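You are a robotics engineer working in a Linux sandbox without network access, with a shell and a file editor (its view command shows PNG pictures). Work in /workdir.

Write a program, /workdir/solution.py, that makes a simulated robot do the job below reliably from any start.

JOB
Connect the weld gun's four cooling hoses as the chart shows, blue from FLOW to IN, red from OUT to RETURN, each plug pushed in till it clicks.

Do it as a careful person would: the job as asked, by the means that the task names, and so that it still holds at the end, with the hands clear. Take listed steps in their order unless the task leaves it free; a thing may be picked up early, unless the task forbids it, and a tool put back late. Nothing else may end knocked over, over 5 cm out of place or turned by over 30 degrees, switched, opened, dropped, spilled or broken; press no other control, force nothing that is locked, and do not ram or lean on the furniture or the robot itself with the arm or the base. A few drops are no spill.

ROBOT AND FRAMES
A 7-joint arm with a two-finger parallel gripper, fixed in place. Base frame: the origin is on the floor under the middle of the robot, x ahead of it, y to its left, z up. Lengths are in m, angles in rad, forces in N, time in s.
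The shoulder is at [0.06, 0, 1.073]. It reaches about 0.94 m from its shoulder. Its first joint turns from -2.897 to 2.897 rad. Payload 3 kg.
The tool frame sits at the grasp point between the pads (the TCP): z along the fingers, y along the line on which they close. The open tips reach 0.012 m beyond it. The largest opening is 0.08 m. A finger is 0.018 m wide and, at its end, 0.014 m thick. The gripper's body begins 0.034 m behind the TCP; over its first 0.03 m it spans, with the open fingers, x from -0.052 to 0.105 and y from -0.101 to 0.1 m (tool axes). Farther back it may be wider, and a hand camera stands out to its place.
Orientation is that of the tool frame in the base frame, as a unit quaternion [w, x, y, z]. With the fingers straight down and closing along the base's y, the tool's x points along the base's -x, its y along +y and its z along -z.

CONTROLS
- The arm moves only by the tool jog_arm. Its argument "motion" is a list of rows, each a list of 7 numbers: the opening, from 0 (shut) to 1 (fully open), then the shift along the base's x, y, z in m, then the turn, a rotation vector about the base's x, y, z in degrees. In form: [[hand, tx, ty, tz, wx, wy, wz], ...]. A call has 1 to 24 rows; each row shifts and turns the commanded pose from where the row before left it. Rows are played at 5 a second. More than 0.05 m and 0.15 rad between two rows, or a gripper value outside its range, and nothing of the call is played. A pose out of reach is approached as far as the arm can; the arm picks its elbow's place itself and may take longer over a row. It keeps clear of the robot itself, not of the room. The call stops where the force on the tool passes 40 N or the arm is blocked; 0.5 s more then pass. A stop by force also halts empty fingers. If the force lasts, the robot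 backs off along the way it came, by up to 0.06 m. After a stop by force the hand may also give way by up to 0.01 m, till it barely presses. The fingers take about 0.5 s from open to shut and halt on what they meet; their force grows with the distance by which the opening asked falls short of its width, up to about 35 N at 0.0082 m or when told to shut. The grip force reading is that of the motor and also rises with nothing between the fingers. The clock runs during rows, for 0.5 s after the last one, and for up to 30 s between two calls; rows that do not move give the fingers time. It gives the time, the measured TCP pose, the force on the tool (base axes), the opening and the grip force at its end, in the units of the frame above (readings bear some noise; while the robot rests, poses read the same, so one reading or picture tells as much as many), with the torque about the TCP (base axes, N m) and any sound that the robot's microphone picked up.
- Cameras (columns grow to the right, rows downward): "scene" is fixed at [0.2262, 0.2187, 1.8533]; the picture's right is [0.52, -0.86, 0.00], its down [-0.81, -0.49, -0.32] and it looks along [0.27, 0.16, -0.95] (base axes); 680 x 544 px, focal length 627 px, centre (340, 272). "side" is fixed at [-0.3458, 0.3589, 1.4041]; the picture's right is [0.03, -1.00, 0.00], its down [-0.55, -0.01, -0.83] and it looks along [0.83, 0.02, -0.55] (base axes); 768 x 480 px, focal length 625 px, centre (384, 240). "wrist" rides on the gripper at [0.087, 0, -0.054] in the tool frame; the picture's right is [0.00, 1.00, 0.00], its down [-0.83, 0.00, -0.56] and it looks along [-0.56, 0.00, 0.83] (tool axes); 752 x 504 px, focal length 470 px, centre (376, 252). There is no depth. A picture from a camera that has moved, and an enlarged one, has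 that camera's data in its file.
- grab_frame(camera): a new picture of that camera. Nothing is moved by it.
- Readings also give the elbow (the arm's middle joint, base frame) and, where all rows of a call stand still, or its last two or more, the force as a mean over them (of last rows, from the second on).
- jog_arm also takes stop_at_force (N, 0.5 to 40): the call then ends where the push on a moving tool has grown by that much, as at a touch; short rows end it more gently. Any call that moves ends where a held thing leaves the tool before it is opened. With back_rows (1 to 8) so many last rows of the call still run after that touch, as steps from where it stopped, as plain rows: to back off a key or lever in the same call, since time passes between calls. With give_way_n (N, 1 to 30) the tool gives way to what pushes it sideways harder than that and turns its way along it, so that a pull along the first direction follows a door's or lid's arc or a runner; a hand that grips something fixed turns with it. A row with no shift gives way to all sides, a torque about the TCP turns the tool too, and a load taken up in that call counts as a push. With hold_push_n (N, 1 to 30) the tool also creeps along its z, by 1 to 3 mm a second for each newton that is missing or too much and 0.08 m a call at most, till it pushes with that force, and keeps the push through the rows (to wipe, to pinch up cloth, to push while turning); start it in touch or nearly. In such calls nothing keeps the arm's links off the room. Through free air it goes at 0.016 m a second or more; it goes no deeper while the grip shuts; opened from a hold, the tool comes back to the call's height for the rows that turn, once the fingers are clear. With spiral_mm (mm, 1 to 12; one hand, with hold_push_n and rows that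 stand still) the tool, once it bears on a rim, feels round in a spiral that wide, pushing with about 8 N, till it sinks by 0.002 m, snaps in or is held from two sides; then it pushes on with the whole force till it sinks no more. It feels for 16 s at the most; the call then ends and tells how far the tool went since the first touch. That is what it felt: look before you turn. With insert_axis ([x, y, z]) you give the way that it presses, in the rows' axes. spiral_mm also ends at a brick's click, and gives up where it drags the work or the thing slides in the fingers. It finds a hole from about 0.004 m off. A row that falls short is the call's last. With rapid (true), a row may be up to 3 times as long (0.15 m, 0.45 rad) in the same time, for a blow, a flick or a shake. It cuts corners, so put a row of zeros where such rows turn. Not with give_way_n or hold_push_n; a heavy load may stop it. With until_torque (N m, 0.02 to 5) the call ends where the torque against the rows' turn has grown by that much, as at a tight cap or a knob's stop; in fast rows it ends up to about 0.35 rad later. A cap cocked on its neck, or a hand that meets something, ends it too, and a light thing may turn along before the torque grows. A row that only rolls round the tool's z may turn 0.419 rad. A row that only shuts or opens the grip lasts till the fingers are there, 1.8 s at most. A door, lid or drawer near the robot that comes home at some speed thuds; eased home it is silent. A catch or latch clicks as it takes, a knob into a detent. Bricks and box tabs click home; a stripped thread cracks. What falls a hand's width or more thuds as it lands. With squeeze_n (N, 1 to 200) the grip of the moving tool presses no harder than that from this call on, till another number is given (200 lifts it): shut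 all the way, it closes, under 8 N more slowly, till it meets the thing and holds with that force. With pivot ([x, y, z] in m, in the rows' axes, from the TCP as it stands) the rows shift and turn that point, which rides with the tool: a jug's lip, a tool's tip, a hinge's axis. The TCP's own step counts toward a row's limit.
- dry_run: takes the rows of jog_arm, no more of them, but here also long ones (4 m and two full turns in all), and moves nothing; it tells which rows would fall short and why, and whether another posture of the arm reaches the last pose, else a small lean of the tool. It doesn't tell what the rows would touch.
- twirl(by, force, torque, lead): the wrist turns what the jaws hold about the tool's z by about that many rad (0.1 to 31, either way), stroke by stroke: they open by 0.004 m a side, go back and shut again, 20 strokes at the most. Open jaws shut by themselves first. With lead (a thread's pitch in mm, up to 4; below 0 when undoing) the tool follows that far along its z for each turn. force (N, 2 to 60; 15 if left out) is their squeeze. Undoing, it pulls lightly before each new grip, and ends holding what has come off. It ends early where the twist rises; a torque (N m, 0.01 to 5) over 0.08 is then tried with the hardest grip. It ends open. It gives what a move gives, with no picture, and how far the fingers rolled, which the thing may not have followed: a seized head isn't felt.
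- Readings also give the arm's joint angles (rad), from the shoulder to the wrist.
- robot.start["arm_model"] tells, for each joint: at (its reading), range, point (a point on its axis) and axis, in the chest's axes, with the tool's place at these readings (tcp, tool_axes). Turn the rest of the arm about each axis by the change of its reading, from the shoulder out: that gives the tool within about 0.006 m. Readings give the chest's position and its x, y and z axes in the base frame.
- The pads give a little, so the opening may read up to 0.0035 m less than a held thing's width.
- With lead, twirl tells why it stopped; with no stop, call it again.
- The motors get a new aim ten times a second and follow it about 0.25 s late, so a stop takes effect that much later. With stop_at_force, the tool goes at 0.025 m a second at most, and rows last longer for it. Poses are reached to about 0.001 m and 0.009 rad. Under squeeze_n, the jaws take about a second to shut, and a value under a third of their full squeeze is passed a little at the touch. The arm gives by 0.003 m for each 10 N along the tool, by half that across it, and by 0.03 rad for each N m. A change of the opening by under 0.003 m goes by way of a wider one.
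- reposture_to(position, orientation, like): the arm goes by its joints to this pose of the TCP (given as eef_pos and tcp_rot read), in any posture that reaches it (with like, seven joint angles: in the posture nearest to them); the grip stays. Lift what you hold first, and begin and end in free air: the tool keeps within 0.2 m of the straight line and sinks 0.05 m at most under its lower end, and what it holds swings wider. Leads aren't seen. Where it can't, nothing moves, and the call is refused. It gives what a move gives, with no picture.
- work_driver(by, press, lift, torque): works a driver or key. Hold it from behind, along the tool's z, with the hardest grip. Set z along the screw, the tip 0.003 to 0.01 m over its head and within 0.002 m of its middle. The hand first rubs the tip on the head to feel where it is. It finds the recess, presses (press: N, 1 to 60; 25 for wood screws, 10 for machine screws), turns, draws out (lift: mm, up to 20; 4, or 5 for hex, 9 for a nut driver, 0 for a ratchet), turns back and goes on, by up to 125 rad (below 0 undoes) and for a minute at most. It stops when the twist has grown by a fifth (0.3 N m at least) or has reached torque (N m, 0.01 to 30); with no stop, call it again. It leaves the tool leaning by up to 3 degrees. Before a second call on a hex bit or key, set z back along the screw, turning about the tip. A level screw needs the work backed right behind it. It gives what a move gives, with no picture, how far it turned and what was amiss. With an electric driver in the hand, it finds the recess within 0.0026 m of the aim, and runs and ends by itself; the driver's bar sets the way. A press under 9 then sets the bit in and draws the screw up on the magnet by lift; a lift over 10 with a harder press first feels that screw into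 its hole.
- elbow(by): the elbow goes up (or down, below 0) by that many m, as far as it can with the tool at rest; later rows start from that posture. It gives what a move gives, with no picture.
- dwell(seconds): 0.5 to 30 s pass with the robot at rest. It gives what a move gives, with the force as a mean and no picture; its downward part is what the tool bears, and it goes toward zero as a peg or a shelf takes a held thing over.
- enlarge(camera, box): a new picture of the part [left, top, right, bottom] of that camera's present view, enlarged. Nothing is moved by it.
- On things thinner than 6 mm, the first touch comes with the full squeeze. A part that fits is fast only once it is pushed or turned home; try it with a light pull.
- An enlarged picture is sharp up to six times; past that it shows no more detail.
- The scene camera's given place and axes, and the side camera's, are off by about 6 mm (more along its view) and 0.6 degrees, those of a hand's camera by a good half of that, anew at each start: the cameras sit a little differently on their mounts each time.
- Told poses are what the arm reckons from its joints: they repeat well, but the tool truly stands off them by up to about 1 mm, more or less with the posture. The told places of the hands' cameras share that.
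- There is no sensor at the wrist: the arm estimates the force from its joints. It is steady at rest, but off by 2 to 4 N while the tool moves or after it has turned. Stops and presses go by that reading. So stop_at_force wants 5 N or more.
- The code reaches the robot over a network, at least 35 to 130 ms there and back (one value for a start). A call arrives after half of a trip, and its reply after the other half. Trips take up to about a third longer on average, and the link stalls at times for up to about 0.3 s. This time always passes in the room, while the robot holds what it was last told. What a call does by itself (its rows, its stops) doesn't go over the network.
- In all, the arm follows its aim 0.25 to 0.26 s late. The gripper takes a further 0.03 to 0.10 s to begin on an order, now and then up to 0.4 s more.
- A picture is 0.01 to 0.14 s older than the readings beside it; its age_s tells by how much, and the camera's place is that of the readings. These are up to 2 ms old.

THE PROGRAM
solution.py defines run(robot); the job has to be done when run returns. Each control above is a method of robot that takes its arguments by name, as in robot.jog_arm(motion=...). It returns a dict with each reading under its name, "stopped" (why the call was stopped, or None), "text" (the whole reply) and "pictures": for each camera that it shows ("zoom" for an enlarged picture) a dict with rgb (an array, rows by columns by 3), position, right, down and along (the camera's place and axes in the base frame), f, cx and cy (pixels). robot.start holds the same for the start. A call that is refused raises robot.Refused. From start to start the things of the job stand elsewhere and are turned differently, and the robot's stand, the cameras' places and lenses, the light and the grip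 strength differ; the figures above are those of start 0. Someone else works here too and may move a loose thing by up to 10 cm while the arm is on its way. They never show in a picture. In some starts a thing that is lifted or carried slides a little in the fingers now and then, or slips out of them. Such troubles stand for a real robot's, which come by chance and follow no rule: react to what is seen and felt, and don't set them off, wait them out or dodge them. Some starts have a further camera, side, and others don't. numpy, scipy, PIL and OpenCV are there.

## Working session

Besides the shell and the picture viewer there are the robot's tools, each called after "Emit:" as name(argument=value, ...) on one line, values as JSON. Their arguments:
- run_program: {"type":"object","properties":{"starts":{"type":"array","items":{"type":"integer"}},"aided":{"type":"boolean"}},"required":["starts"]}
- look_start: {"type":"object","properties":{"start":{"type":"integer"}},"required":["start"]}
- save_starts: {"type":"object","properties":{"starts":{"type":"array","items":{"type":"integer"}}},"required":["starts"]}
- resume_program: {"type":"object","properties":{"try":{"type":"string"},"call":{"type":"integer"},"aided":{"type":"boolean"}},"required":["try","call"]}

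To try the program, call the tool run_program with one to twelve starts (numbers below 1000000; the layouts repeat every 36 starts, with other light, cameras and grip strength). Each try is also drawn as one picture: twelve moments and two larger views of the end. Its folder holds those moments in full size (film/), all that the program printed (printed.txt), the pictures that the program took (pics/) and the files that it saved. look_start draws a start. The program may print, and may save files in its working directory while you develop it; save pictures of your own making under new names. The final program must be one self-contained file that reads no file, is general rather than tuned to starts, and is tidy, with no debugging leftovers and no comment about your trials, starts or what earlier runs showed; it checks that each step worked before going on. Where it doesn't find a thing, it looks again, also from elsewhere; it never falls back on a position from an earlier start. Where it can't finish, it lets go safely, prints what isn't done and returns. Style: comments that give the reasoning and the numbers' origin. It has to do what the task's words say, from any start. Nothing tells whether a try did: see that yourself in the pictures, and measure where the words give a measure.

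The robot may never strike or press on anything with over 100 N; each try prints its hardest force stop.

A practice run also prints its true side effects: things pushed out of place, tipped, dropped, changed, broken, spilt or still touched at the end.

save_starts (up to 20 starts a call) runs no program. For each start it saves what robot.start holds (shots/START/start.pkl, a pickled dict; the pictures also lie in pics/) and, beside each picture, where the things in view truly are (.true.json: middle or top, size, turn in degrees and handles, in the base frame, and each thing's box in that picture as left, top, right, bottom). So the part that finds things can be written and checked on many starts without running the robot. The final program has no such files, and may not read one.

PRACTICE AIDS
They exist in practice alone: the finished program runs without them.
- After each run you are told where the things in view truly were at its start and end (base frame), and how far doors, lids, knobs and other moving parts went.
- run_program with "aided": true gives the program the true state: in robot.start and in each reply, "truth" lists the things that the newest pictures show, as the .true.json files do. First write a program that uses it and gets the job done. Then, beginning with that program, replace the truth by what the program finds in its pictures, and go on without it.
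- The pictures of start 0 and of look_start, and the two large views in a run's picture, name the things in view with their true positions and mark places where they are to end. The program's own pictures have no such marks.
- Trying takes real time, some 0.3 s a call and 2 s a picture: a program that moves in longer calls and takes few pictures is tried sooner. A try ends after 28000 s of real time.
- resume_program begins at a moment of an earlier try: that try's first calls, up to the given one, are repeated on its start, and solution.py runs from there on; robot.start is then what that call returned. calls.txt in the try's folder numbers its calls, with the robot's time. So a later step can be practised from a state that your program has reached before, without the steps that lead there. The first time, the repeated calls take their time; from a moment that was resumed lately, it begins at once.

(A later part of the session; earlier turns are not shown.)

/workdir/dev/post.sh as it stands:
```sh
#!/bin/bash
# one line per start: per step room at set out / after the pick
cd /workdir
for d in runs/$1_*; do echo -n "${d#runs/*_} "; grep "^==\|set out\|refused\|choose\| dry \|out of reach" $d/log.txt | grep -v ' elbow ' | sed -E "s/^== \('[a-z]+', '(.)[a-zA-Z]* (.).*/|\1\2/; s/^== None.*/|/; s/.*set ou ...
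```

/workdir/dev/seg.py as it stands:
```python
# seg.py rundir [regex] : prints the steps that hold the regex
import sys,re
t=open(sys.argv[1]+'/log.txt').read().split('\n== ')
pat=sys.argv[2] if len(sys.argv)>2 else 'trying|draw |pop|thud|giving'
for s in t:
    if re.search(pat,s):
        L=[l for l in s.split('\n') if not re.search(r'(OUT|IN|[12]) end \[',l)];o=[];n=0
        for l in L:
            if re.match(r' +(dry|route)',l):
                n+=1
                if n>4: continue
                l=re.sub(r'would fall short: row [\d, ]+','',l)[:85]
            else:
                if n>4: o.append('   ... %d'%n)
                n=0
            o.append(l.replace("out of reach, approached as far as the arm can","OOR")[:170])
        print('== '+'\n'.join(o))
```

```bash
cd /workdir && wc -l src/*.py && cat dev/build.sh && cat src/70_job.py
```

```text
  117 src/10_geometry.py
   83 src/20_view.py
  105 src/30_sockets.py
  131 src/40_plugs.py
   21 src/42_hold.py
  138 src/45_hoses.py
   79 src/48_chain.py
  166 src/50_arm.py
  114 src/60_bench.py
  147 src/65_eyes.py
  240 src/68_plan.py
  251 src/70_job.py
 1592 total
#!/bin/bash
# build.sh [final]
cd /workdir
if [ "$1" = final ]; then cat src/*.py | grep -v '#DEV' > solution.py; else cat src/*.py dev/hooks.py > solution.py; fi
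python3 -c "import solution" && wc -l solution.py
# ----------------------------------------------------------------------- job
class Job:
    def __init__(self, robot):
        self.arm = Arm(robot)
        self.eyes = Eyes(self.arm)
        self.bench = None
        self.clicked = set()              # sockets whose plug was heard to click home
        self.pressed = set()              # sockets whose plug was pushed home a second time
        self.misses = []                  # places where a grip came to nothing
        self.dead_ends = 0                # looks in a row that showed nothing to take
        self.trail = []                   # poses that the thing in the hand has come along

    def work(self):
        """Seats plug after plug, each from a fresh look, so a step that fails is planned anew."""
        self.bench = self.eyes.survey()
        steps = order_of_work(self.bench)
        for _ in range(30):               # eight plugs, and room for moved and dropped ones
            try:
                step = next((step for step in steps if step[1] not in self.clicked), None)
                print("==", step, self.arm.reading["time"])  #DEV
                if step is not None:
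                    self.connect(*step)
                elif self.inspect():
                    return
            except Trouble as trouble:
                print("trying again:", trouble)
                self.let_go()
                if self.dead_ends > 3:
                    raise
        raise Trouble("too many steps failed")

    def look_round(self, rightward):
        """Looks at that part of the bench, checks the seated plugs and returns a Planner."""
        self.eyes.look_round(self.bench, rightward)
        seated = [Plug(colour, self.bench.sockets[name], -UP, name)
                  for colour, *pair in CHART for name in pair if name in self.clicked]
        gone = {plug.socket for plug in seated if self.eyes.is_gone(plug)}
        if gone:
            self.clicked -= gone
            raise Trouble("no plug shows any more in " + ", ".join(sorted(gone)))
        return Planner(self.bench, self.eyes.plugs(self.bench, seated))

    def missed(self, place):
        return sum(norm(place - miss) < 0.02 for miss in self.misses)

    def connect(self, colour, socket, partner):
        """Seats in the socket the free end of the partner's hose, or an end of a loose one."""
        bench, anchored = self.bench, partner in self.clicked
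        inward = bench.heading(partner, socket)
        if not anchored:
            inward = bench.by_front(bench.waiting_side(socket, partner) + 180)
        # A free end lies between its two sockets. Of loose plugs, one that already points the
        # way the hose is to come in needn't be turned about; the outer ones have most room.
        middle = ((bench.sockets[socket] + bench.sockets[partner]) / 2 - bench.middle) @ bench.right
        first = middle if anchored else 0.2 * np.sign(inward - bench.front)
        first *= (1.0, 1.6, 0.4)[self.dead_ends % 3]      # after a dead end, look from elsewhere
        least_room = -0.1 * (len(self.misses) + self.dead_ends)   # at need, the arm finds a way itself
        self.eyes.views = []
        for rightward, limit in ((first, 4.0 if anchored else 1.5), (-first, 7.0)):
            planner = self.look_round(rightward)
            ends = [p for p in planner.plugs if p.colour == colour and not p.socket
                    and (p.mate and p.mate.socket) == (partner if anchored else None)]
            picks = [pick for p in ends for pick in planner.picks(p, planner.others(p))]
            for pick in picks:
                pick.cost += 1.5 * self.missed(pick.plug.place)
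            # Where a finger would land on another hose, it is better to draw this one out first.
            picks = [pick for pick in picks if pick.cost < (5.0 if anchored else 3.5) + 2 * self.dead_ends]
            for pick in picks:
                pick.cost += 2 * (not anchored and planner.turns_about(pick.begin[3], inward))
            print("   picks", [(planner.plugs.index(p.plug), p.hold.slant, p.spin, round(float(p.cost), 2)) for p in sorted(picks, key=lambda p: p.cost)[:4]])  #DEV
            for pick in sorted((p for p in picks if p.cost < limit), key=lambda p: p.cost)[:10]:
                lead = [*pick.way_in, pick.hold.pose(pick.lifted)]
                if (self.arm.chain.ways_to_begin(in_steps(lead, 0.04))[1] > 0).any():
                    headings = [(0.0, inward)] if anchored else [
                        (cost, aim + 180) for cost, aim in planner.lay_bearings(socket, partner,
                                                                                planner.others(pick.plug))]
                    if self.arm.set_out(planner.routes(pick, pick.hold, socket, headings, lead), least_room):
                        return self.fetch(planner, pick, socket, headings)
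        hoses = [p for p in planner.plugs if p.socket == partner] if anchored else ends
        return self.draw_out(planner, hoses, socket)

    def fetch(self, planner, pick, socket, headings):
        """Takes the plug, after a last look in case it was moved, and carries and seats it."""
        arm, plug = self.arm, pick.plug
        self.misses.append(plug.place)                    # till it is seated
        arm.opening = OPEN
        arm.move(pick.pose(HOVER))
        if not self.eyes.second_look(self.bench, plug):
            raise Trouble("the plug is no longer where it was seen")
        pick = Pick(self.bench, plug, pick.hold.slant, pick.spin)
        self.take(pick, ON_PLUG)
        self.carry([pick.hold.pose(pick.lifted)], stop_at_force=SNAG)
        hold = self.eyes.hold(plug.colour)
        if hold is None:
            raise Trouble("no plug shows squarely between the pads")
        way = arm.choose(planner.routes(pick, hold, socket, headings))
        if way is None:
            raise Trouble("the plug sits in the hand so that it can't be seated")
        print("   route side %.0f" % (way.detail - self.bench.front - 90))  #DEV
        self.carry(way.poses[:-1])
        self.seat(plug.colour, hold, socket, way.detail, planner.others(plug))
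        self.misses, self.dead_ends = [], 0

    def take(self, pick, widths):
        arm = self.arm
        arm.move(pick.pose(0.03), step=0.015)
        if arm.feel_to(pick.pose()) > 0.004:
            raise Trouble("the hand met something on its way down")
        if not widths[0] < arm.grip(0.0) < widths[1]:
            raise Trouble("the fingers shut to %.1f mm, not on one plug or hose" % (arm.reading["width"] * 1000))
        self.trail = [pick.pose()]

    def carry(self, poses, **guard):
        self.trail += poses
        self.arm.move(*poses, step=0.025, **guard)

    def remeasure(self, colour, hold, goal, side):
        """How the plug sits now, over its socket; it may have slid in the pads on the way.
        A changed reading is taken again before another background, till two agree."""
        found = [hold]
        for swing in (0, 4, -4, 8):
            if swing:
                self.arm.move(found[-1].pose(stance(goal + (POISE + 0.015) * UP, 0, 90, side + swing)), step=0.01)
            hold = self.eyes.hold(colour)
            if hold is not None:
                if any(norm(hold.place - other.place) < 0.002 for other in found):
                    return hold
                found.append(hold)
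        raise Trouble("no plug shows squarely between the pads")

    def seat(self, colour, hold, socket, side, others):
        """Stands the held plug over the socket, pushes it in till it clicks and leaves it."""
        arm, goal = self.arm, self.bench.sockets[socket]

        def upright(height):
            return hold.pose(stance(goal + height * UP, 0, 90, side))

        for _ in range(3):
            arm.settle(upright(POISE))
            hold = self.remeasure(colour, hold, goal, side)
            if self.bench.crowding([upright(0.0)], others, least=0.0005) == np.inf:
                raise Trouble("the plug has slid so that the hand has no room at " + socket)
            arm.settle(upright(NIPPLE + 0.004))
            clicked = self.push()
            print("   SEAT", socket, ((arm.place + arm.axes @ hold.place - goal) * 1000).round(1), arm.reading.get("the tool went since the first touch"), arm.reading["force"])  #DEV
            if clicked:
                self.clicked.add(socket)
                return self.leave(side)
            if arm.reading["width"] < ON_PLUG[0]:
                raise Trouble("the plug left the fingers at " + socket)
            arm.move((arm.place + (NIPPLE + 0.004) * UP, arm.axes), step=0.005)
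        raise Trouble("the plug didn't click into " + socket)

    def push(self):
        """Pushes the held plug down, feeling for the bore; tells whether it clicked and stayed."""
        reply = self.arm.call("jog_arm", motion=self.arm.still(4), hold_push_n=PUSH, spiral_mm=5,
                              insert_axis=[0, 0, -1])
        return "snap" in str(reply.get("heard")).rpartition("pop")[2]

    def leave(self, side):
        arm, self.trail = self.arm, []
        arm.grip(OPEN)
        place, axes = retreat((arm.place, arm.axes), side)
        inward = 0.04 * level(bearing(SHOULDER - place))                  # or the arm may be stretched
        with contextlib.suppress(OutOfReach):
            arm.move((place, axes), step=0.02)
        arm.move((at_height(arm.place + inward, self.bench.z + TRAVEL), axes), step=0.03)

    def inspect(self):
        """Whether all plugs are home. A tug at a hose can draw one out a little without a
        sound; such a one is pushed home again."""
        arm, self.eyes.views = self.arm, []
        planner = self.look_round(0.0)
        for plug in self.eyes.proud(self.bench, [p for p in planner.plugs if p.socket]):
            way = None if plug.socket in self.pressed else arm.set_out(planner.ways_to_seated(plug))
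            if way is None:
                print("the plug in %s may not be quite home" % plug.socket)
                continue
            self.pressed.add(plug.socket)
            _, poses, side = way
            print("press", plug.socket, round(side - self.bench.front - 90))  #DEV
            arm.opening = OPEN
            arm.move(*poses[1:3], step=0.025)
            if arm.feel_to(poses[-1]) < 0.004 and ON_PLUG[0] < arm.grip(0.0) < ON_PLUG[1]:
                self.push()
            self.leave(side)
            return False
        return True

    def draw_out(self, planner, plugs, socket):
        """Moves one of these plugs' hoses into the open, since no plug can be taken as it lies."""
        arm = self.arm
        ways = [Way(pick.cost + 2 * self.missed(pick.plug.place), [*pick.way_in, *poses], pick)
                for plug in plugs for pick, poses in planner.draws(plug, socket)]
        way = arm.set_out(sorted(ways, key=lambda way: way.cost)[:20])
        if way is None:
            self.misses, self.dead_ends = [], self.dead_ends + 1
            raise Trouble("no hose for %s can be seen where the hand can take it" % socket)
        pick = way.detail
        *poses, end = way.poses[len(pick.way_in):]
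        print("draw", uvh(self.bench, pick.begin[:3]), pick.begin[3:].round(), uvh(self.bench, end[0]), pick.hold.slant, round(pick.cost, 2))  #DEV
        self.misses.append(pick.plug.place)
        arm.opening = OPEN
        arm.move(pick.pose(HOVER))
        self.take(pick, ON_HOSE)
        self.carry(poses, stop_at_force=SNAG)
        arm.feel_to(end)
        self.trail = []
        arm.grip(OPEN)
        # A hose that springs back clings to a finger; it comes off on the way back.
        arm.move(*[(place - 0.05 * axes[:, 2], axes) for place, axes in poses[::-1]], step=0.025, stop_at_force=SNAG)
        self.let_go()

    def let_go(self):
        """Takes what the hand still holds back to where it lay, opens and goes up clear."""
        arm, trail = self.arm, self.trail
        self.trail = []
        if trail and arm.reading["width"] > ON_HOSE[0]:
            with contextlib.suppress(Trouble):
                arm.move(*trail[max(arm.nearest(trail) - 1, 1):0:-1], step=0.025, stop_at_force=SNAG)
            arm.edge_to(trail[1][0])
            arm.edge_to(trail[0][0] + 0.003 * UP)
        arm.grip(max(OPEN, arm.opening))
        with contextlib.suppress(Trouble):
            if arm.place[2] < self.bench.z + SWING:
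                arm.feel_to((arm.place - 0.06 * arm.axes[:, 2] + 0.02 * UP, arm.axes))
            self.rise_free()

    def rise_free(self):
        """Goes up by feel. A hose that is felt to hang on the fingers is shaken off, with
        them wide open and pointing down."""
        arm = self.arm
        for _ in range(3):
            arm.feel_to((at_height(arm.place, max(arm.place[2], self.bench.z + TRAVEL + 0.05)), arm.axes))
            if not arm.reading["stopped"]:
                return
            print("hooked")  #DEV
            arm.opening = FULL_OPENING
            place = arm.place + 0.05 * level(bearing(arm.reading["force"]))
            axes = turn(np.cross(arm.axes[:, 2], -UP) + 1e-9, angle(arm.axes[:, 2], -UP)) @ arm.axes
            arm.move(*[(place, turn(UP, twist) @ axes) for twist in (0, 80, -80, 0)])


def run(robot):
    job = Job(robot)
    try:
        job.work()
    except Trouble as trouble:
        print("giving up:", trouble)
    left = ["%s hose %s - %s" % hose for hose in CHART if not job.clicked.issuperset(hose[1:])]
    print("not done: " + "; ".join(left) if left else "all four hoses are connected")
```

```bash
cd /workdir && python3 dev/seg.py runs/050_start4 'passed' | head -60; dev/post.sh 050 | tail -60
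```

```text
== ('red', 'RETURN 2', 'gun OUT') 99.3
  look 2 call 69
     0 red gun OUT mate 2
     2 red [  50 -158   13] head -82 dip 49 sc 0.92 mate 0
     4 blue [  94 -105   10] head 178 dip -4 sc 0.92 mate 5
     5 blue [ 473 -109    8] head -1 dip 3 sc 0.87 mate 4
   picks [(2, 42.0, 0, 0.0), (2, 42.0, 15, 0.03), (2, 42.0, 30, 0.11), (2, 42.0, -15, 0.16)]
      room 0 cost 0.9 room 0.48
      room 9 cost 1.0 room 0.53
      room 5 cost 1.0 room 0.46
      room 1 cost 1.1 room 0.56
      set out 0 [ 0.3  0.   0.4  1.9  0.   1.1 -0.3] off 0.13 room 0.32
   refit [ 0.1 -0.3 -0.6] 0.2 1.0
   hold 78 slant 36.8 back 21.2 shallow 7.0 y 0.1 res 0.05 0.0149 [ 0.4  0.6  0.2  2.1 -0.2  0.4 -0.1]
      choose [(1, 1.2, 0.18), (4, 1.3, 0.18), (5, 1.6, 0.29)]
   route side -115
   hold 83 slant 36.6 back 20.6 shallow 6.6 y -0.0 res 0.10 0.0149 [ 1.3  1.1 -0.6  1.5  1.  -0.2 -0.2]
      call 85 137.7 jog_arm stopped in row 4: the force on the tool passed its limit at 40 N (the readings are from af {'heard': 'snap'} [0.0, 1.0, 0.5] [0.6442, 0.526, 0
   SEAT RETURN 2 [-0.2 -0.7 -0.7] [-0.0003, -0.0005, -0.0087] [0.0, 1.0, 0.5]
start0 |gO 0:.55 >0:.53 |R2 0:.35 >0:.27 |tI 0:.50 >0:.5 |R1 2:.26 >2:.23 |F1 1:.30 >0:.18 |tO 0:.47 >0:.44 |F2 0:.39 >1:.3 |gI 0:.40 >2:.21 | 
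start19 |gO 0:.69 >0:.69 |R2 0:.22 >5:.14 |tI 0:.60 >0:.59 |R1 0:.45 |R1 0:.35 >0:.34 |F1 1:.29 >1:.26 |tO 0:.48 >0:.43 |F2 1:.54 OOR |F2 0:.26 >0:.25 |gI 0:.31 >4:.12 | 
start28 |tO 4:.02 >4:.01 |R1 REF 1:.50 >1:.5 |gO 0:.46 >0:.47 |R2 0:.34 >2:.24 |F1 8:.27 >5:.27 |tI 0:.26 >1:.12 |F2 1:.72 |F2 0:.30 >0:.3 |gI 0:.26 >0:.23 | 
start32 |gO 0:.55 >0:.54 |R2 0:.30 >0:.26 |tI 0:.51 >0:.47 |R1 0:.21 >0:.18 |F1 0:.37 >0:.25 |tO 0:.47 >0:.39 |F2 0:.80 |F2 0:.26 >1:.23 |gI 5:.25 >5:.21 | 
start35 |gO 0:.54 >0:.53 |R2 0:.35 >0:.3 |tI 0:.56 >0:.56 |R1 1:.79 |R1 0:.32 >0:.27 |F1 0:.26 >0:.19 |tO 0:.47 >0:.38 |F2 0:.41 >0:.3 |gI 0:.39 >1:.16 | 
start3899 |tO 0:-inf >5:.16 |R1 1:-inf >0:.22 |gO 0:.20 >0:.2 OOR OOR OOR OOR OOR |R2 0:.45 >0:.49 |F1 0:.34 >0:.34 |tI 1:.29 >1:.14 |F2 8:.02 >2:-.15 DRY |gI 1:.44 >0:.31 | 
start3976 |tO 3:.72 |tO DRY DRY DRY DRY DRY DRY DRY DRY DRY 1:.09 >4:.08 |R1 0:.31 >4:.11 |gO 4:.06 >0:.03 |R2 0:.27 >2:.26 |F1 1:.23 >0:.25 |tI 0:.26 >0:.22 |F2 0:.64 |F2 5:.46 >5:.51 |gI 3:.10 >6:.06 | 
start4 |gO 0:.53 >0:.52 |R2 0:.32 >1:.18 |tI 0:.58 >0:.52 |R1 0:.36 >0:.33 |F1 6:.22 >1:.24 |tO 0:.47 >0:.42 |F2 1:.33 >1:.32 |gI 1:.33 >2:.26 | 
```

```bash
cd /workdir && cat src/10_geometry.py src/20_view.py src/30_sockets.py src/40_plugs.py src/42_hold.py
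```

```text
import collections
import contextlib
import heapq
import itertools
import re

import cv2
import numpy as np
from scipy import ndimage
from scipy.optimize import least_squares
from scipy.spatial.transform import Rotation

# ---------------------------------------------------------------- dimensions
# From the robot's description.
SHOULDER = np.array([0.06, 0.0, 1.073])
FULL_OPENING, MOST_ROWS = 0.08, 24
LENS = np.array([0.087, 0.0, -0.054])                 # hand camera, tool frame
LENS_AXES = np.array([[0.0, 1.0, 0.0], [-0.8269, 0.0, -0.5623], [-0.5623, 0.0, 0.8269]]).T
# The arm's foot, 0.333 under the shoulder, is about level with the bench. This only
# serves the first look; after it the bench's height follows from the sockets.
FOOT_LEVEL = SHOULDER[2] - 0.333

# Parts, measured in triangulated close-ups. A plug's place is the middle of the face
# of its brass collar, which meets the socket's top when the plug is home. Along its
# axis the nipple runs from 0 to NIPPLE, the collar back to -COLLAR, the coloured
# sleeve on to -PLUG_BACK.
PLUG_RADIUS, HOSE_RADIUS = 0.008, 0.003
NIPPLE, COLLAR, PLUG_BACK = 0.0145, 0.0075, 0.032
SLEEVE_STEPS = ((0.0078, 0.029), (0.0055, PLUG_BACK), (HOSE_RADIUS, 1.0))   # radius, reach
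HOSE_LENGTH = 0.335                                   # between the backs of its plugs
SOCKET_RADIUS, BAND = 0.011, 0.003                    # its coloured band begins that far down
MANIFOLD_PITCH = (0.072, 0.064)                       # port 1 to port 2, FLOW to RETURN
SOCKET_HEIGHT = {"FLOW": 0.061, "RETURN": 0.061, "transformer": 0.083, "gun": 0.067}

# The grip. At a slant near 45 degrees one grip both takes a lying plug and stands it
# upright, with the hand clear of the bench, and the camera sees the plug from the side.
SLANTS = (42.0, 35.0)
GRIP_BACK = 0.021                                     # the pads take the sleeve's middle
DEEPEST, SHALLOWEST = 0.004, 0.0095                   # the TCP's distance from the plug's axis
OPEN = 0.030                                          # 7 mm to spare on each side of a plug
ON_PLUG, ON_HOSE = (0.0125, 0.0175), (0.001, 0.009)   # what the opening reads; the pads give
TOUCH, SNAG = 7, 12                                   # N; the force is off by up to 4 in a move
PUSH = 22                                             # N; a plug goes home at about 13

# Heights over the bench. A connected hose arches to about 0.23.
TRAVEL = 0.33                                         # the empty hand
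CRANE = 0.27                                          # a plug whose other end hangs free
SWING = 0.19                                          # a plug whose other end is seated
HOVER, LIFT = 0.10, 0.05                              # off a plug, before and after gripping
POISE = 0.032                                         # a plug over its socket, for measuring
HANG_REACH = 0.13                                     # from a held plug to its hose's hanging end
FREE_REACH = 0.22                                     # from a socket to where that end is left

# What the chart shows.
CHART = (("blue", "FLOW 1", "transformer IN"), ("red", "transformer OUT", "RETURN 1"),
         ("blue", "FLOW 2", "gun IN"), ("red", "gun OUT", "RETURN 2"))

UP = np.array([0.0, 0.0, 1.0])


class Trouble(Exception):
    """A step didn't work; the message says what was seen or felt."""


class OutOfReach(Trouble):
    """The arm couldn't follow a move."""


# ------------------------------------------------------------------ geometry
def unit(v):
    v = np.asarray(v, float)
    return v / np.linalg.norm(v, axis=-1, keepdims=True)


def norm(v):
    return np.linalg.norm(v, axis=-1)


def level(degrees):
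    """The level unit vector of that bearing."""
    return np.array([np.cos(np.radians(degrees)), np.sin(np.radians(degrees)), 0.0])


def bearing(v):
    return float(np.degrees(np.arctan2(v[1], v[0])))


def wrap(degrees):
    return (degrees + 180.0) % 360.0 - 180.0


def turn(axis, degrees):
    return Rotation.from_rotvec(unit(axis) * np.radians(degrees)).as_matrix()


def rotvec(matrix):
    return Rotation.from_matrix(matrix).as_rotvec()


def angle(a, b):
    return float(np.degrees(np.arccos(np.clip(unit(a) @ unit(b), -1, 1))))


def at_height(point, z):
    return np.array([point[0], point[1], z])


def ramp(x, low, high):
    return np.clip((x - low) / (high - low), 0.0, 1.0)


def corrected(place, axes, lines, offsets):
    """The true pose for a told one, if the joints stand off their readings by these offsets."""
    return (place + offsets @ np.cross(lines[0], place - lines[1]),
            Rotation.from_rotvec(offsets @ lines[0]).as_matrix() @ axes)


# ------------------------------------------------------------------ pictures
def log_chroma(rgb):
    """log(R/G), log(G/B) and log G. The ratios don't change with brightness; the
    blur and the offset keep the grain of dark pixels out of them."""
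    logs = np.log(cv2.GaussianBlur(np.asarray(rgb, np.float32), (0, 0), 0.6) + 8.0)
    return logs[..., 0] - logs[..., 1], logs[..., 1] - logs[..., 2], logs[..., 1]


def colour_cast(rgb):
    """A camera's cast, from a picture that the bench top (0.06, 0.17) mostly fills."""
    a, b, light = log_chroma(rgb)
    lit = light > np.percentile(light, 70) - 0.4
    return float(np.median(a[lit]) - 0.06), float(np.median(b[lit]) - 0.17)


class View:
    """A picture, its camera and maps (0 to 1) of how red, blue and brass it is.

    In log chroma the parts lie at: blue (-0.5, -0.35), red (0.9, 0.2), brass
    (0.12, 0.5), copper (0.5, 0.5), bench (0.06, 0.17). The ramps run between these.
    """

    def __init__(self, picture, cast=(0.0, 0.0), calibration=np.zeros(13)):
        self.f = picture["f"]
        self.centre = np.array([picture["cx"], picture["cy"]]) - 0.5   # of pixel indices
        self.told_place = np.array(picture["position"], float)
        self.told_axes = np.array([picture["right"], picture["down"], picture["along"]], float).T
        self.lines = picture.get("joint lines", np.zeros((2, 7, 3)))
        self.calibrate(calibration)
        self.rgb = picture["rgb"]
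        a, b, _ = log_chroma(self.rgb)
        a, b = a - np.float32(cast[0]), b - np.float32(cast[1])
        self.yellow = b - np.abs(a - 0.1)
        self.maps = {"blue": ramp(-a - b, 0.05, 0.55), "red": ramp(a - b, 0.14, 0.5),
                     "brass": ramp(self.yellow, 0.2, 0.38), "seen": np.ones_like(a)}

    def calibrate(self, calibration):
        """Corrects the told camera: a shift and a turn in its own axes, then 7 joint offsets."""
        place, axes = corrected(self.told_place, self.told_axes, self.lines, calibration[6:])
        self.place = place + axes @ calibration[:3]
        self.axes = axes @ Rotation.from_rotvec(calibration[3:6]).as_matrix()

    def pixels(self, points):
        local = (points - self.place) @ self.axes
        return self.centre + self.f * local[..., :2] / np.maximum(local[..., 2:], 1e-3)

    def rays(self, pixels):
        slopes = (np.asarray(pixels, float) - self.centre) / self.f
        return unit(slopes @ self.axes[:, :2].T + self.axes[:, 2])

    def on_level(self, pixels, z):
        rays = self.rays(pixels)
        return self.place + rays * (z - self.place[2]) / np.minimum(rays[..., 2:], -0.02)

    def hide(self, corners):
        """Marks what a convex thing with these corners covers as not seen."""
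        cv2.fillConvexPoly(self.maps["seen"], cv2.convexHull(self.pixels(corners).astype(np.int32)), 0.0)

    def sample(self, image, points):
        """The image (or the map of that name) where these points show; 0 outside."""
        image = self.maps[image] if isinstance(image, str) else image
        uv = self.pixels(points)
        return ndimage.map_coordinates(image, [uv[..., 1].ravel(), uv[..., 0].ravel()],
                                       order=1).reshape(uv.shape[:-1])


def hose_strip(view):
    """Rough middle and facing of the strip of bench where the hoses lie, or None."""
    kernel = np.ones((21, 21), np.uint8)              # drops wide red or blue things
    thin = sum(cv2.morphologyEx(view.maps[c], cv2.MORPH_TOPHAT, kernel) for c in ("red", "blue"))
    points = view.on_level(np.argwhere(thin > 0.8)[:, ::-1], FOOT_LEVEL)
    points = points[norm((points - SHOULDER)[:, :2]) < 0.9]
    cells = np.unique(np.round(points / 0.015), axis=0) * 0.015
    if len(cells) < 25:                               # less than one hose
        return None
    _, facing, offset = max((np.sum(np.abs(cells @ level(a) - o) < 0.07), a, o)
                            for a in range(-180, 180, 3) for o in np.arange(0.25, 0.9, 0.02))
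    ahead, right = level(facing), level(facing - 90)
    cells = cells[np.abs(cells @ ahead - offset) < 0.07]
    middle = ahead * np.mean(cells @ ahead) + right * np.mean(np.percentile(cells @ right, [3, 97]))
    return at_height(middle, FOOT_LEVEL), facing


# ------------------------------------------------------------------- sockets
def socket_marks(view, z):
    """Empty sockets in a view, as (pixel of the bore, colour of the band).

    The view is redrawn from above at about the sockets' height z, where a socket's
    top is a brass ring (radii 5 to 10 mm) round a bore that isn't brass.
    """
    cell = 0.001
    middle = view.on_level(view.centre, z)
    steps = np.arange(-0.36, 0.36, cell)
    grid = middle + np.stack([*np.meshgrid(steps, steps), np.zeros((len(steps),) * 2)], -1)
    yellow = np.minimum(view.sample(view.yellow, grid), 0.45)
    dy, dx = np.mgrid[-9:10, -9:10] * cell
    radius, sector = np.hypot(dx, dy), np.floor(np.arctan2(dy, dx) / np.pi * 3) % 6

    def mean_over(part):
        return cv2.filter2D(yellow, -1, (part / part.sum()).astype(np.float32))

    ring = (radius > 0.006) & (radius < 0.0083)
    weakest = np.min([mean_over(ring & (sector == k)) for k in range(6)], axis=0)
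    score = np.minimum(weakest - 0.1, weakest - mean_over(radius < 0.003))
    marks = []
    for i, j in np.argwhere((score > 0.12) & (score == ndimage.maximum_filter(score, 15))):
        bore = grid[i, j]
        # The bore's middle, to a fraction of a pixel: the centroid of what isn't brass.
        disc = np.stack([dx, dy, 0 * dx], -1)[radius < 0.009] * 0.75
        for _ in range(5):
            weight = 1 - ramp(view.sample(view.yellow, bore + disc), 0.4 * weakest[i, j], 0.85 * weakest[i, j])
            bore = bore + weight @ disc / (weight.sum() + 1e-6)
        # The band is 4 to 14 mm under the top; look at the side that faces the camera.
        facing = bearing(view.place - bore)
        band = np.array([bore + SOCKET_RADIUS * level(facing + a) - UP * down
                         for a in (-35, 0, 35) for down in (0.007, 0.009, 0.011)])
        share, colour = max((view.sample(c, band).mean(), c) for c in ("red", "blue"))
        marks.append((view.pixels(bore), colour if share > 0.4 else None))
    return marks


def name_sockets(marks):
    """Names the eight sockets among rough sightings (point, colour), or returns None.

    The manifold is the rectangle with two blue FLOW and two red RETURN sockets. Seen
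    from FLOW's side, as the chart is drawn, its ports 1 and the transformer are on the
    left, its ports 2 and the gun arm on the right. On both units IN is blue, OUT red.
    """
    groups = []
    for point, colour in marks:
        near = [g for g in groups if g[0] == colour and norm(np.mean(g[1], 0) - point) < 0.022]
        if near:
            near[0][1].append(point)
        elif colour:
            groups.append((colour, [point]))
    blue, red = ([np.mean(g[1], 0) for g in groups if g[0] == c] for c in ("blue", "red"))
    for flow1, flow2 in itertools.permutations(blue, 2):
        if abs(norm(flow2 - flow1) - MANIFOLD_PITCH[0]) > 0.008 or len(red) < 4:
            continue
        right = unit(flow2 - flow1)
        ahead = np.cross(UP, right)
        found = {"FLOW 1": flow1, "FLOW 2": flow2}
        for port in "12":
            wanted = found["FLOW " + port] + ahead * MANIFOLD_PITCH[1]
            found.update({"RETURN " + port: p for p in red if norm(p - wanted) < 0.012})
        middle = (flow1 + flow2 + ahead * MANIFOLD_PITCH[1]) / 2
        for inlet, outlet in itertools.product(blue, red):
            side = ((inlet + outlet) / 2 - middle) @ right
            if 0.04 < norm(inlet - outlet) < 0.08 and abs(side) > 0.1:
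                unit_name, way = ("gun", right) if side > 0 else ("transformer", -ahead)
                if angle(outlet - inlet, way) < 30:
                    found[unit_name + " IN"], found[unit_name + " OUT"] = inlet, outlet
        if len(found) == 8:
            return found
    return None


def adjust(sightings, rough):
    """Fits the sockets, the hand camera's mounting and the joints' offsets to all (view, marks).

    Views from several bearings and postures separate them. Returns the sockets, the
    calibration (see View) and the least number of views that agree on any one socket.
    """
    # The mounting is told to about 4 mm and 0.35 degrees; 1 mm at the tool is 2 mrad a joint.
    spread = np.repeat([0.004, 0.006, 0.002], [3, 3, 7])
    calibration, places = np.zeros(13), np.array(list(rough.values()))
    for gate in (0.02, 0.003):                        # m; the second round drops strays
        matches = []
        for view, marks in sightings:
            view.calibrate(calibration)
            pixels = np.reshape([pixel for pixel, _ in marks], (-1, 2))
            misses = norm(np.cross(places - view.place, view.rays(pixels)[:, None]))
            near = misses.min(1) < gate
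            matches.append((view, misses.argmin(1)[near], pixels[near]))

        def errors(x, begin=places, matches=matches):
            out = [x[:13] / spread, (x[13:] - begin.ravel()) / 0.05]
            for view, which, pixels in matches:
                view.calibrate(x[:13])
                out.append((view.pixels(x[13:].reshape(-1, 3)[which]) - pixels).ravel() / 0.25)   # px
            return np.concatenate(out)

        fit = least_squares(errors, np.r_[calibration, places.ravel()], loss="soft_l1", x_scale=0.001).x
        calibration, places = fit[:13], fit[13:].reshape(-1, 3)
    support = np.bincount(np.concatenate([which for _, which, _ in matches]), minlength=len(places)).min()
    return dict(zip(rough, places)), calibration, support


# --------------------------------------------------------------------- plugs
class Plug:
    """A plug's colour, place (see above), the way its tip points, and how well it showed."""

    def __init__(self, colour, place, way, socket=None):
        self.colour, self.place, self.way, self.socket = colour, place, way, socket
        self.score, self.hose, self.mate = 1.0, np.empty((0, 3)), None

    def along(self, distance):
        return self.place + np.multiply.outer(distance, self.way)


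def plug_score(view, colour, place, way):
    """How much like a plug (up to 1) each of these poses looks in a view.

    A plug is twice as thick as its hose, and ends in brass. Two hoses side by side
    lack the brass, a socket's band the length.
    """
    side = unit(np.cross(way, view.place - place) + 1e-9)
    near = np.cross(side, way)

    def mean(name, spots):
        t, s, n = np.array(spots).T[..., None]
        points = place[..., None, :] + t * way[..., None, :] + s * side[..., None, :] + n * near[..., None, :]
        return view.sample(name, points).mean(-1)

    sleeve = mean(colour, [(t, s, n) for t in (-0.0105, -0.018, -0.0255)
                           for s, n in ((-0.0058, 0.0055), (0, 0.008), (0.0058, 0.0055))])
    collar = mean("brass", [(-0.004, s, 0.007) for s in (-0.0045, 0, 0.0045)])
    flanks = mean(colour, [(t, s, 0) for t in (-0.012, -0.026) for s in (-0.011, 0.011)])
    hose = mean(colour, [(-0.036, 0, HOSE_RADIUS), (-0.041, 0, HOSE_RADIUS)])
    return sleeve ** 2 * (0.3 + 0.7 * np.minimum(collar * 1.5, 1)) * (1 - 0.5 * flanks) * (0.6 + 0.4 * hose)


def judge(views, colour, place, way):
    """Mean score in the views that have the whole plug in frame, and which these are."""
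    framed = np.array([v.sample("seen", place) * v.sample("seen", place - way * 0.04) > 0.99 for v in views])
    scores = np.array([plug_score(v, colour, place, way) for v in views])
    # A pose must be borne out by more than one view, and the more the better.
    return (scores * framed).sum(0) / (np.maximum(framed.sum(0), 2) + 0.25), framed


def fit_plug(views, plug, bench_z):
    """Fits the outline of the sleeve and of the hose's root to the colour maps."""
    other = "red" if plug.colour == "blue" else "blue"
    across = unit(np.cross(plug.way, UP + 1e-3))
    turns = np.array([across, np.cross(plug.way, across)])
    patches = []
    for view in views:
        ends = view.pixels(plug.along(np.array([-0.004, -0.032])))
        reach = view.f * 0.013 / norm(plug.place - view.place)
        low, high = np.clip([ends.min(0) - reach, ends.max(0) + reach], 0, view.yellow.shape[::-1]).astype(int)
        uv = np.mgrid[low[0]:high[0], low[1]:high[1]].reshape(2, -1).T
        span = ends[1] - ends[0]
        share = np.clip((uv - ends[0]) @ span / (span @ span + 1e-9), 0, 1)
        uv = uv[norm(uv - ends[0] - share[:, None] * span) < reach]
        uv = uv[view.maps[other][uv[:, 1], uv[:, 0]] < 0.5]       # another hose may hide it
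        patches.append((view, view.rays(uv), view.maps[plug.colour][uv[:, 1], uv[:, 0]]))

    def pose(x):
        return plug.place + x[:3], unit(plug.way + x[3:] @ turns)

    def errors(x):
        place, way = pose(x)
        # One view tells the distance poorly; then it counts that a plug rests on the bench,
        # and never in it.
        lowest = min(place[2] + way[2] * NIPPLE - 0.002, place[2] - way[2] * 0.02 - PLUG_RADIUS)
        out = [[(lowest - bench_z) / 0.01, min(lowest + 0.0015 - bench_z, 0) / 0.0001], x[3:] / 0.3]
        for view, rays, seen in patches:
            # For each ray: its distance from the axis, and where along the axis it passes.
            offset, cos = view.place - place, rays @ way
            sin = np.sqrt(np.maximum(1 - cos ** 2, 0.02))
            miss = np.abs(rays @ np.cross(way, offset)) / sin
            passes = (offset @ way - cos * (rays @ offset)) / sin ** 2

            def run(radius):
                """How far along the axis a ray goes from that radius to where it passes."""
                return np.sqrt(np.maximum(radius ** 2 - miss ** 2, 0)) * cos / sin

            depth = np.max([np.minimum(radius - miss, sin * (passes + np.abs(run(radius)) + back))
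                            for radius, back in SLEEVE_STEPS], axis=0)
            depth = np.minimum(depth, sin * (run(PLUG_RADIUS) - passes - COLLAR))
            out.append(0.5 + 0.5 * np.tanh(depth * view.f / norm(offset)) - seen)
        return np.concatenate(out)

    fit = least_squares(errors, np.zeros(5), x_scale=[0.001] * 3 + [0.05] * 2, loss="soft_l1",
                        f_scale=0.5, max_nfev=30)
    return Plug(plug.colour, *pose(fit.x))


def find_plugs(views, colour, bench_z, seated):
    """The plugs of one colour, besides the seated ones, that two or more views show."""
    heights = bench_z + np.array([8, 15, 22, 29, 37, 46, 56, 67, 79, 92, 106, 122, 140]) / 1000
    ways = np.array([level(a) * np.cos(dip) - UP * np.sin(dip)
                     for a in range(0, 360, 15) for dip in np.radians([-20, 0, 25, 50, 75])])

    plugs = list(seated)
    for view in views:
        # Seeds are the thickest places of the colour's area.
        thickness = cv2.distanceTransform((view.maps[colour] > 0.5).astype(np.uint8), cv2.DIST_L2, 5)
        peaks = np.argwhere((thickness > 3) & (thickness == ndimage.maximum_filter(thickness, 9)))
        tried = []
        for row, column in sorted(peaks, key=lambda p: -thickness[p[0], p[1]]):
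            pixel, size = np.array([column, row]), thickness[row, column]
            middles = np.array([view.on_level(pixel, z) for z in heights])
            radii = size * ((middles - view.place) @ view.axes[:, 2]) / view.f
            middles = np.array([m for m, r in zip(middles, radii) if 0.006 < r < 0.0135])
            known = tried + [view.pixels(p.along(-0.02)) for p in plugs if p.score > 0.7]
            if not len(middles) or any(norm(pixel - k) < 1.3 * size for k in known):
                continue
            tried.append(pixel)
            places = middles[:, None, None] + np.array([0.014, 0.02, 0.026])[:, None, None] * ways
            all_ways = np.broadcast_to(ways, places.shape).reshape(-1, 3)
            places = places.reshape(-1, 3)
            afloat = np.abs(places[:, 2] - bench_z - 0.01)        # breaks ties toward the bench
            best = np.argmax(judge(views, colour, places, all_ways)[0] - afloat - 0.03 * np.abs(all_ways[:, 2]))
            plug = Plug(colour, places[best], all_ways[best])
            for least in (0.3, 0.4):
                score, framed = judge(views, colour, plug.place, plug.way)
                if score > least:
                    plug = fit_plug([v for v, ok in zip(views, framed) if ok], plug, bench_z)
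            plug.score = float(judge(views, colour, plug.place, plug.way)[0])
            if plug.score > 0.45:
                plugs.append(plug)
    kept = []
    for plug in sorted(plugs, key=lambda p: -p.score):
        if all(norm(plug.along(-0.02) - p.along(-0.02)) > 0.012 for p in kept):
            kept.append(plug)
    return [p for p in kept if not p.socket]


class Hold:
    """How a plug sits in the hand: the slant of its axis from the tool's x toward the
    tool's z, in degrees, and its place in the tool frame."""

    def __init__(self, slant, shallow=0.0075, place=None):
        cos, sin, _ = level(slant)
        self.slant, self.way = slant, np.array([cos, 0.0, sin])
        self.toward_hand = np.array([sin, 0.0, -cos])
        self.place = self.way * GRIP_BACK - self.toward_hand * shallow if place is None else place

    def pose(self, stance):
        """The tool's pose that puts the plug at that place, its tip on that heading and
        dipping by that much. side is the hand's bearing once the plug is stood upright."""
        place, (heading, dip, side) = stance[:3], stance[3:]
        lean = turn(level(heading - 90), 90 - dip)
        way, toward_hand = lean @ -UP, lean @ level(side)
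        axes = (np.array([way, toward_hand, np.cross(way, toward_hand)]).T
                @ np.array([self.way, self.toward_hand, np.cross(self.way, self.toward_hand)]))
        return place - axes @ self.place, axes
```

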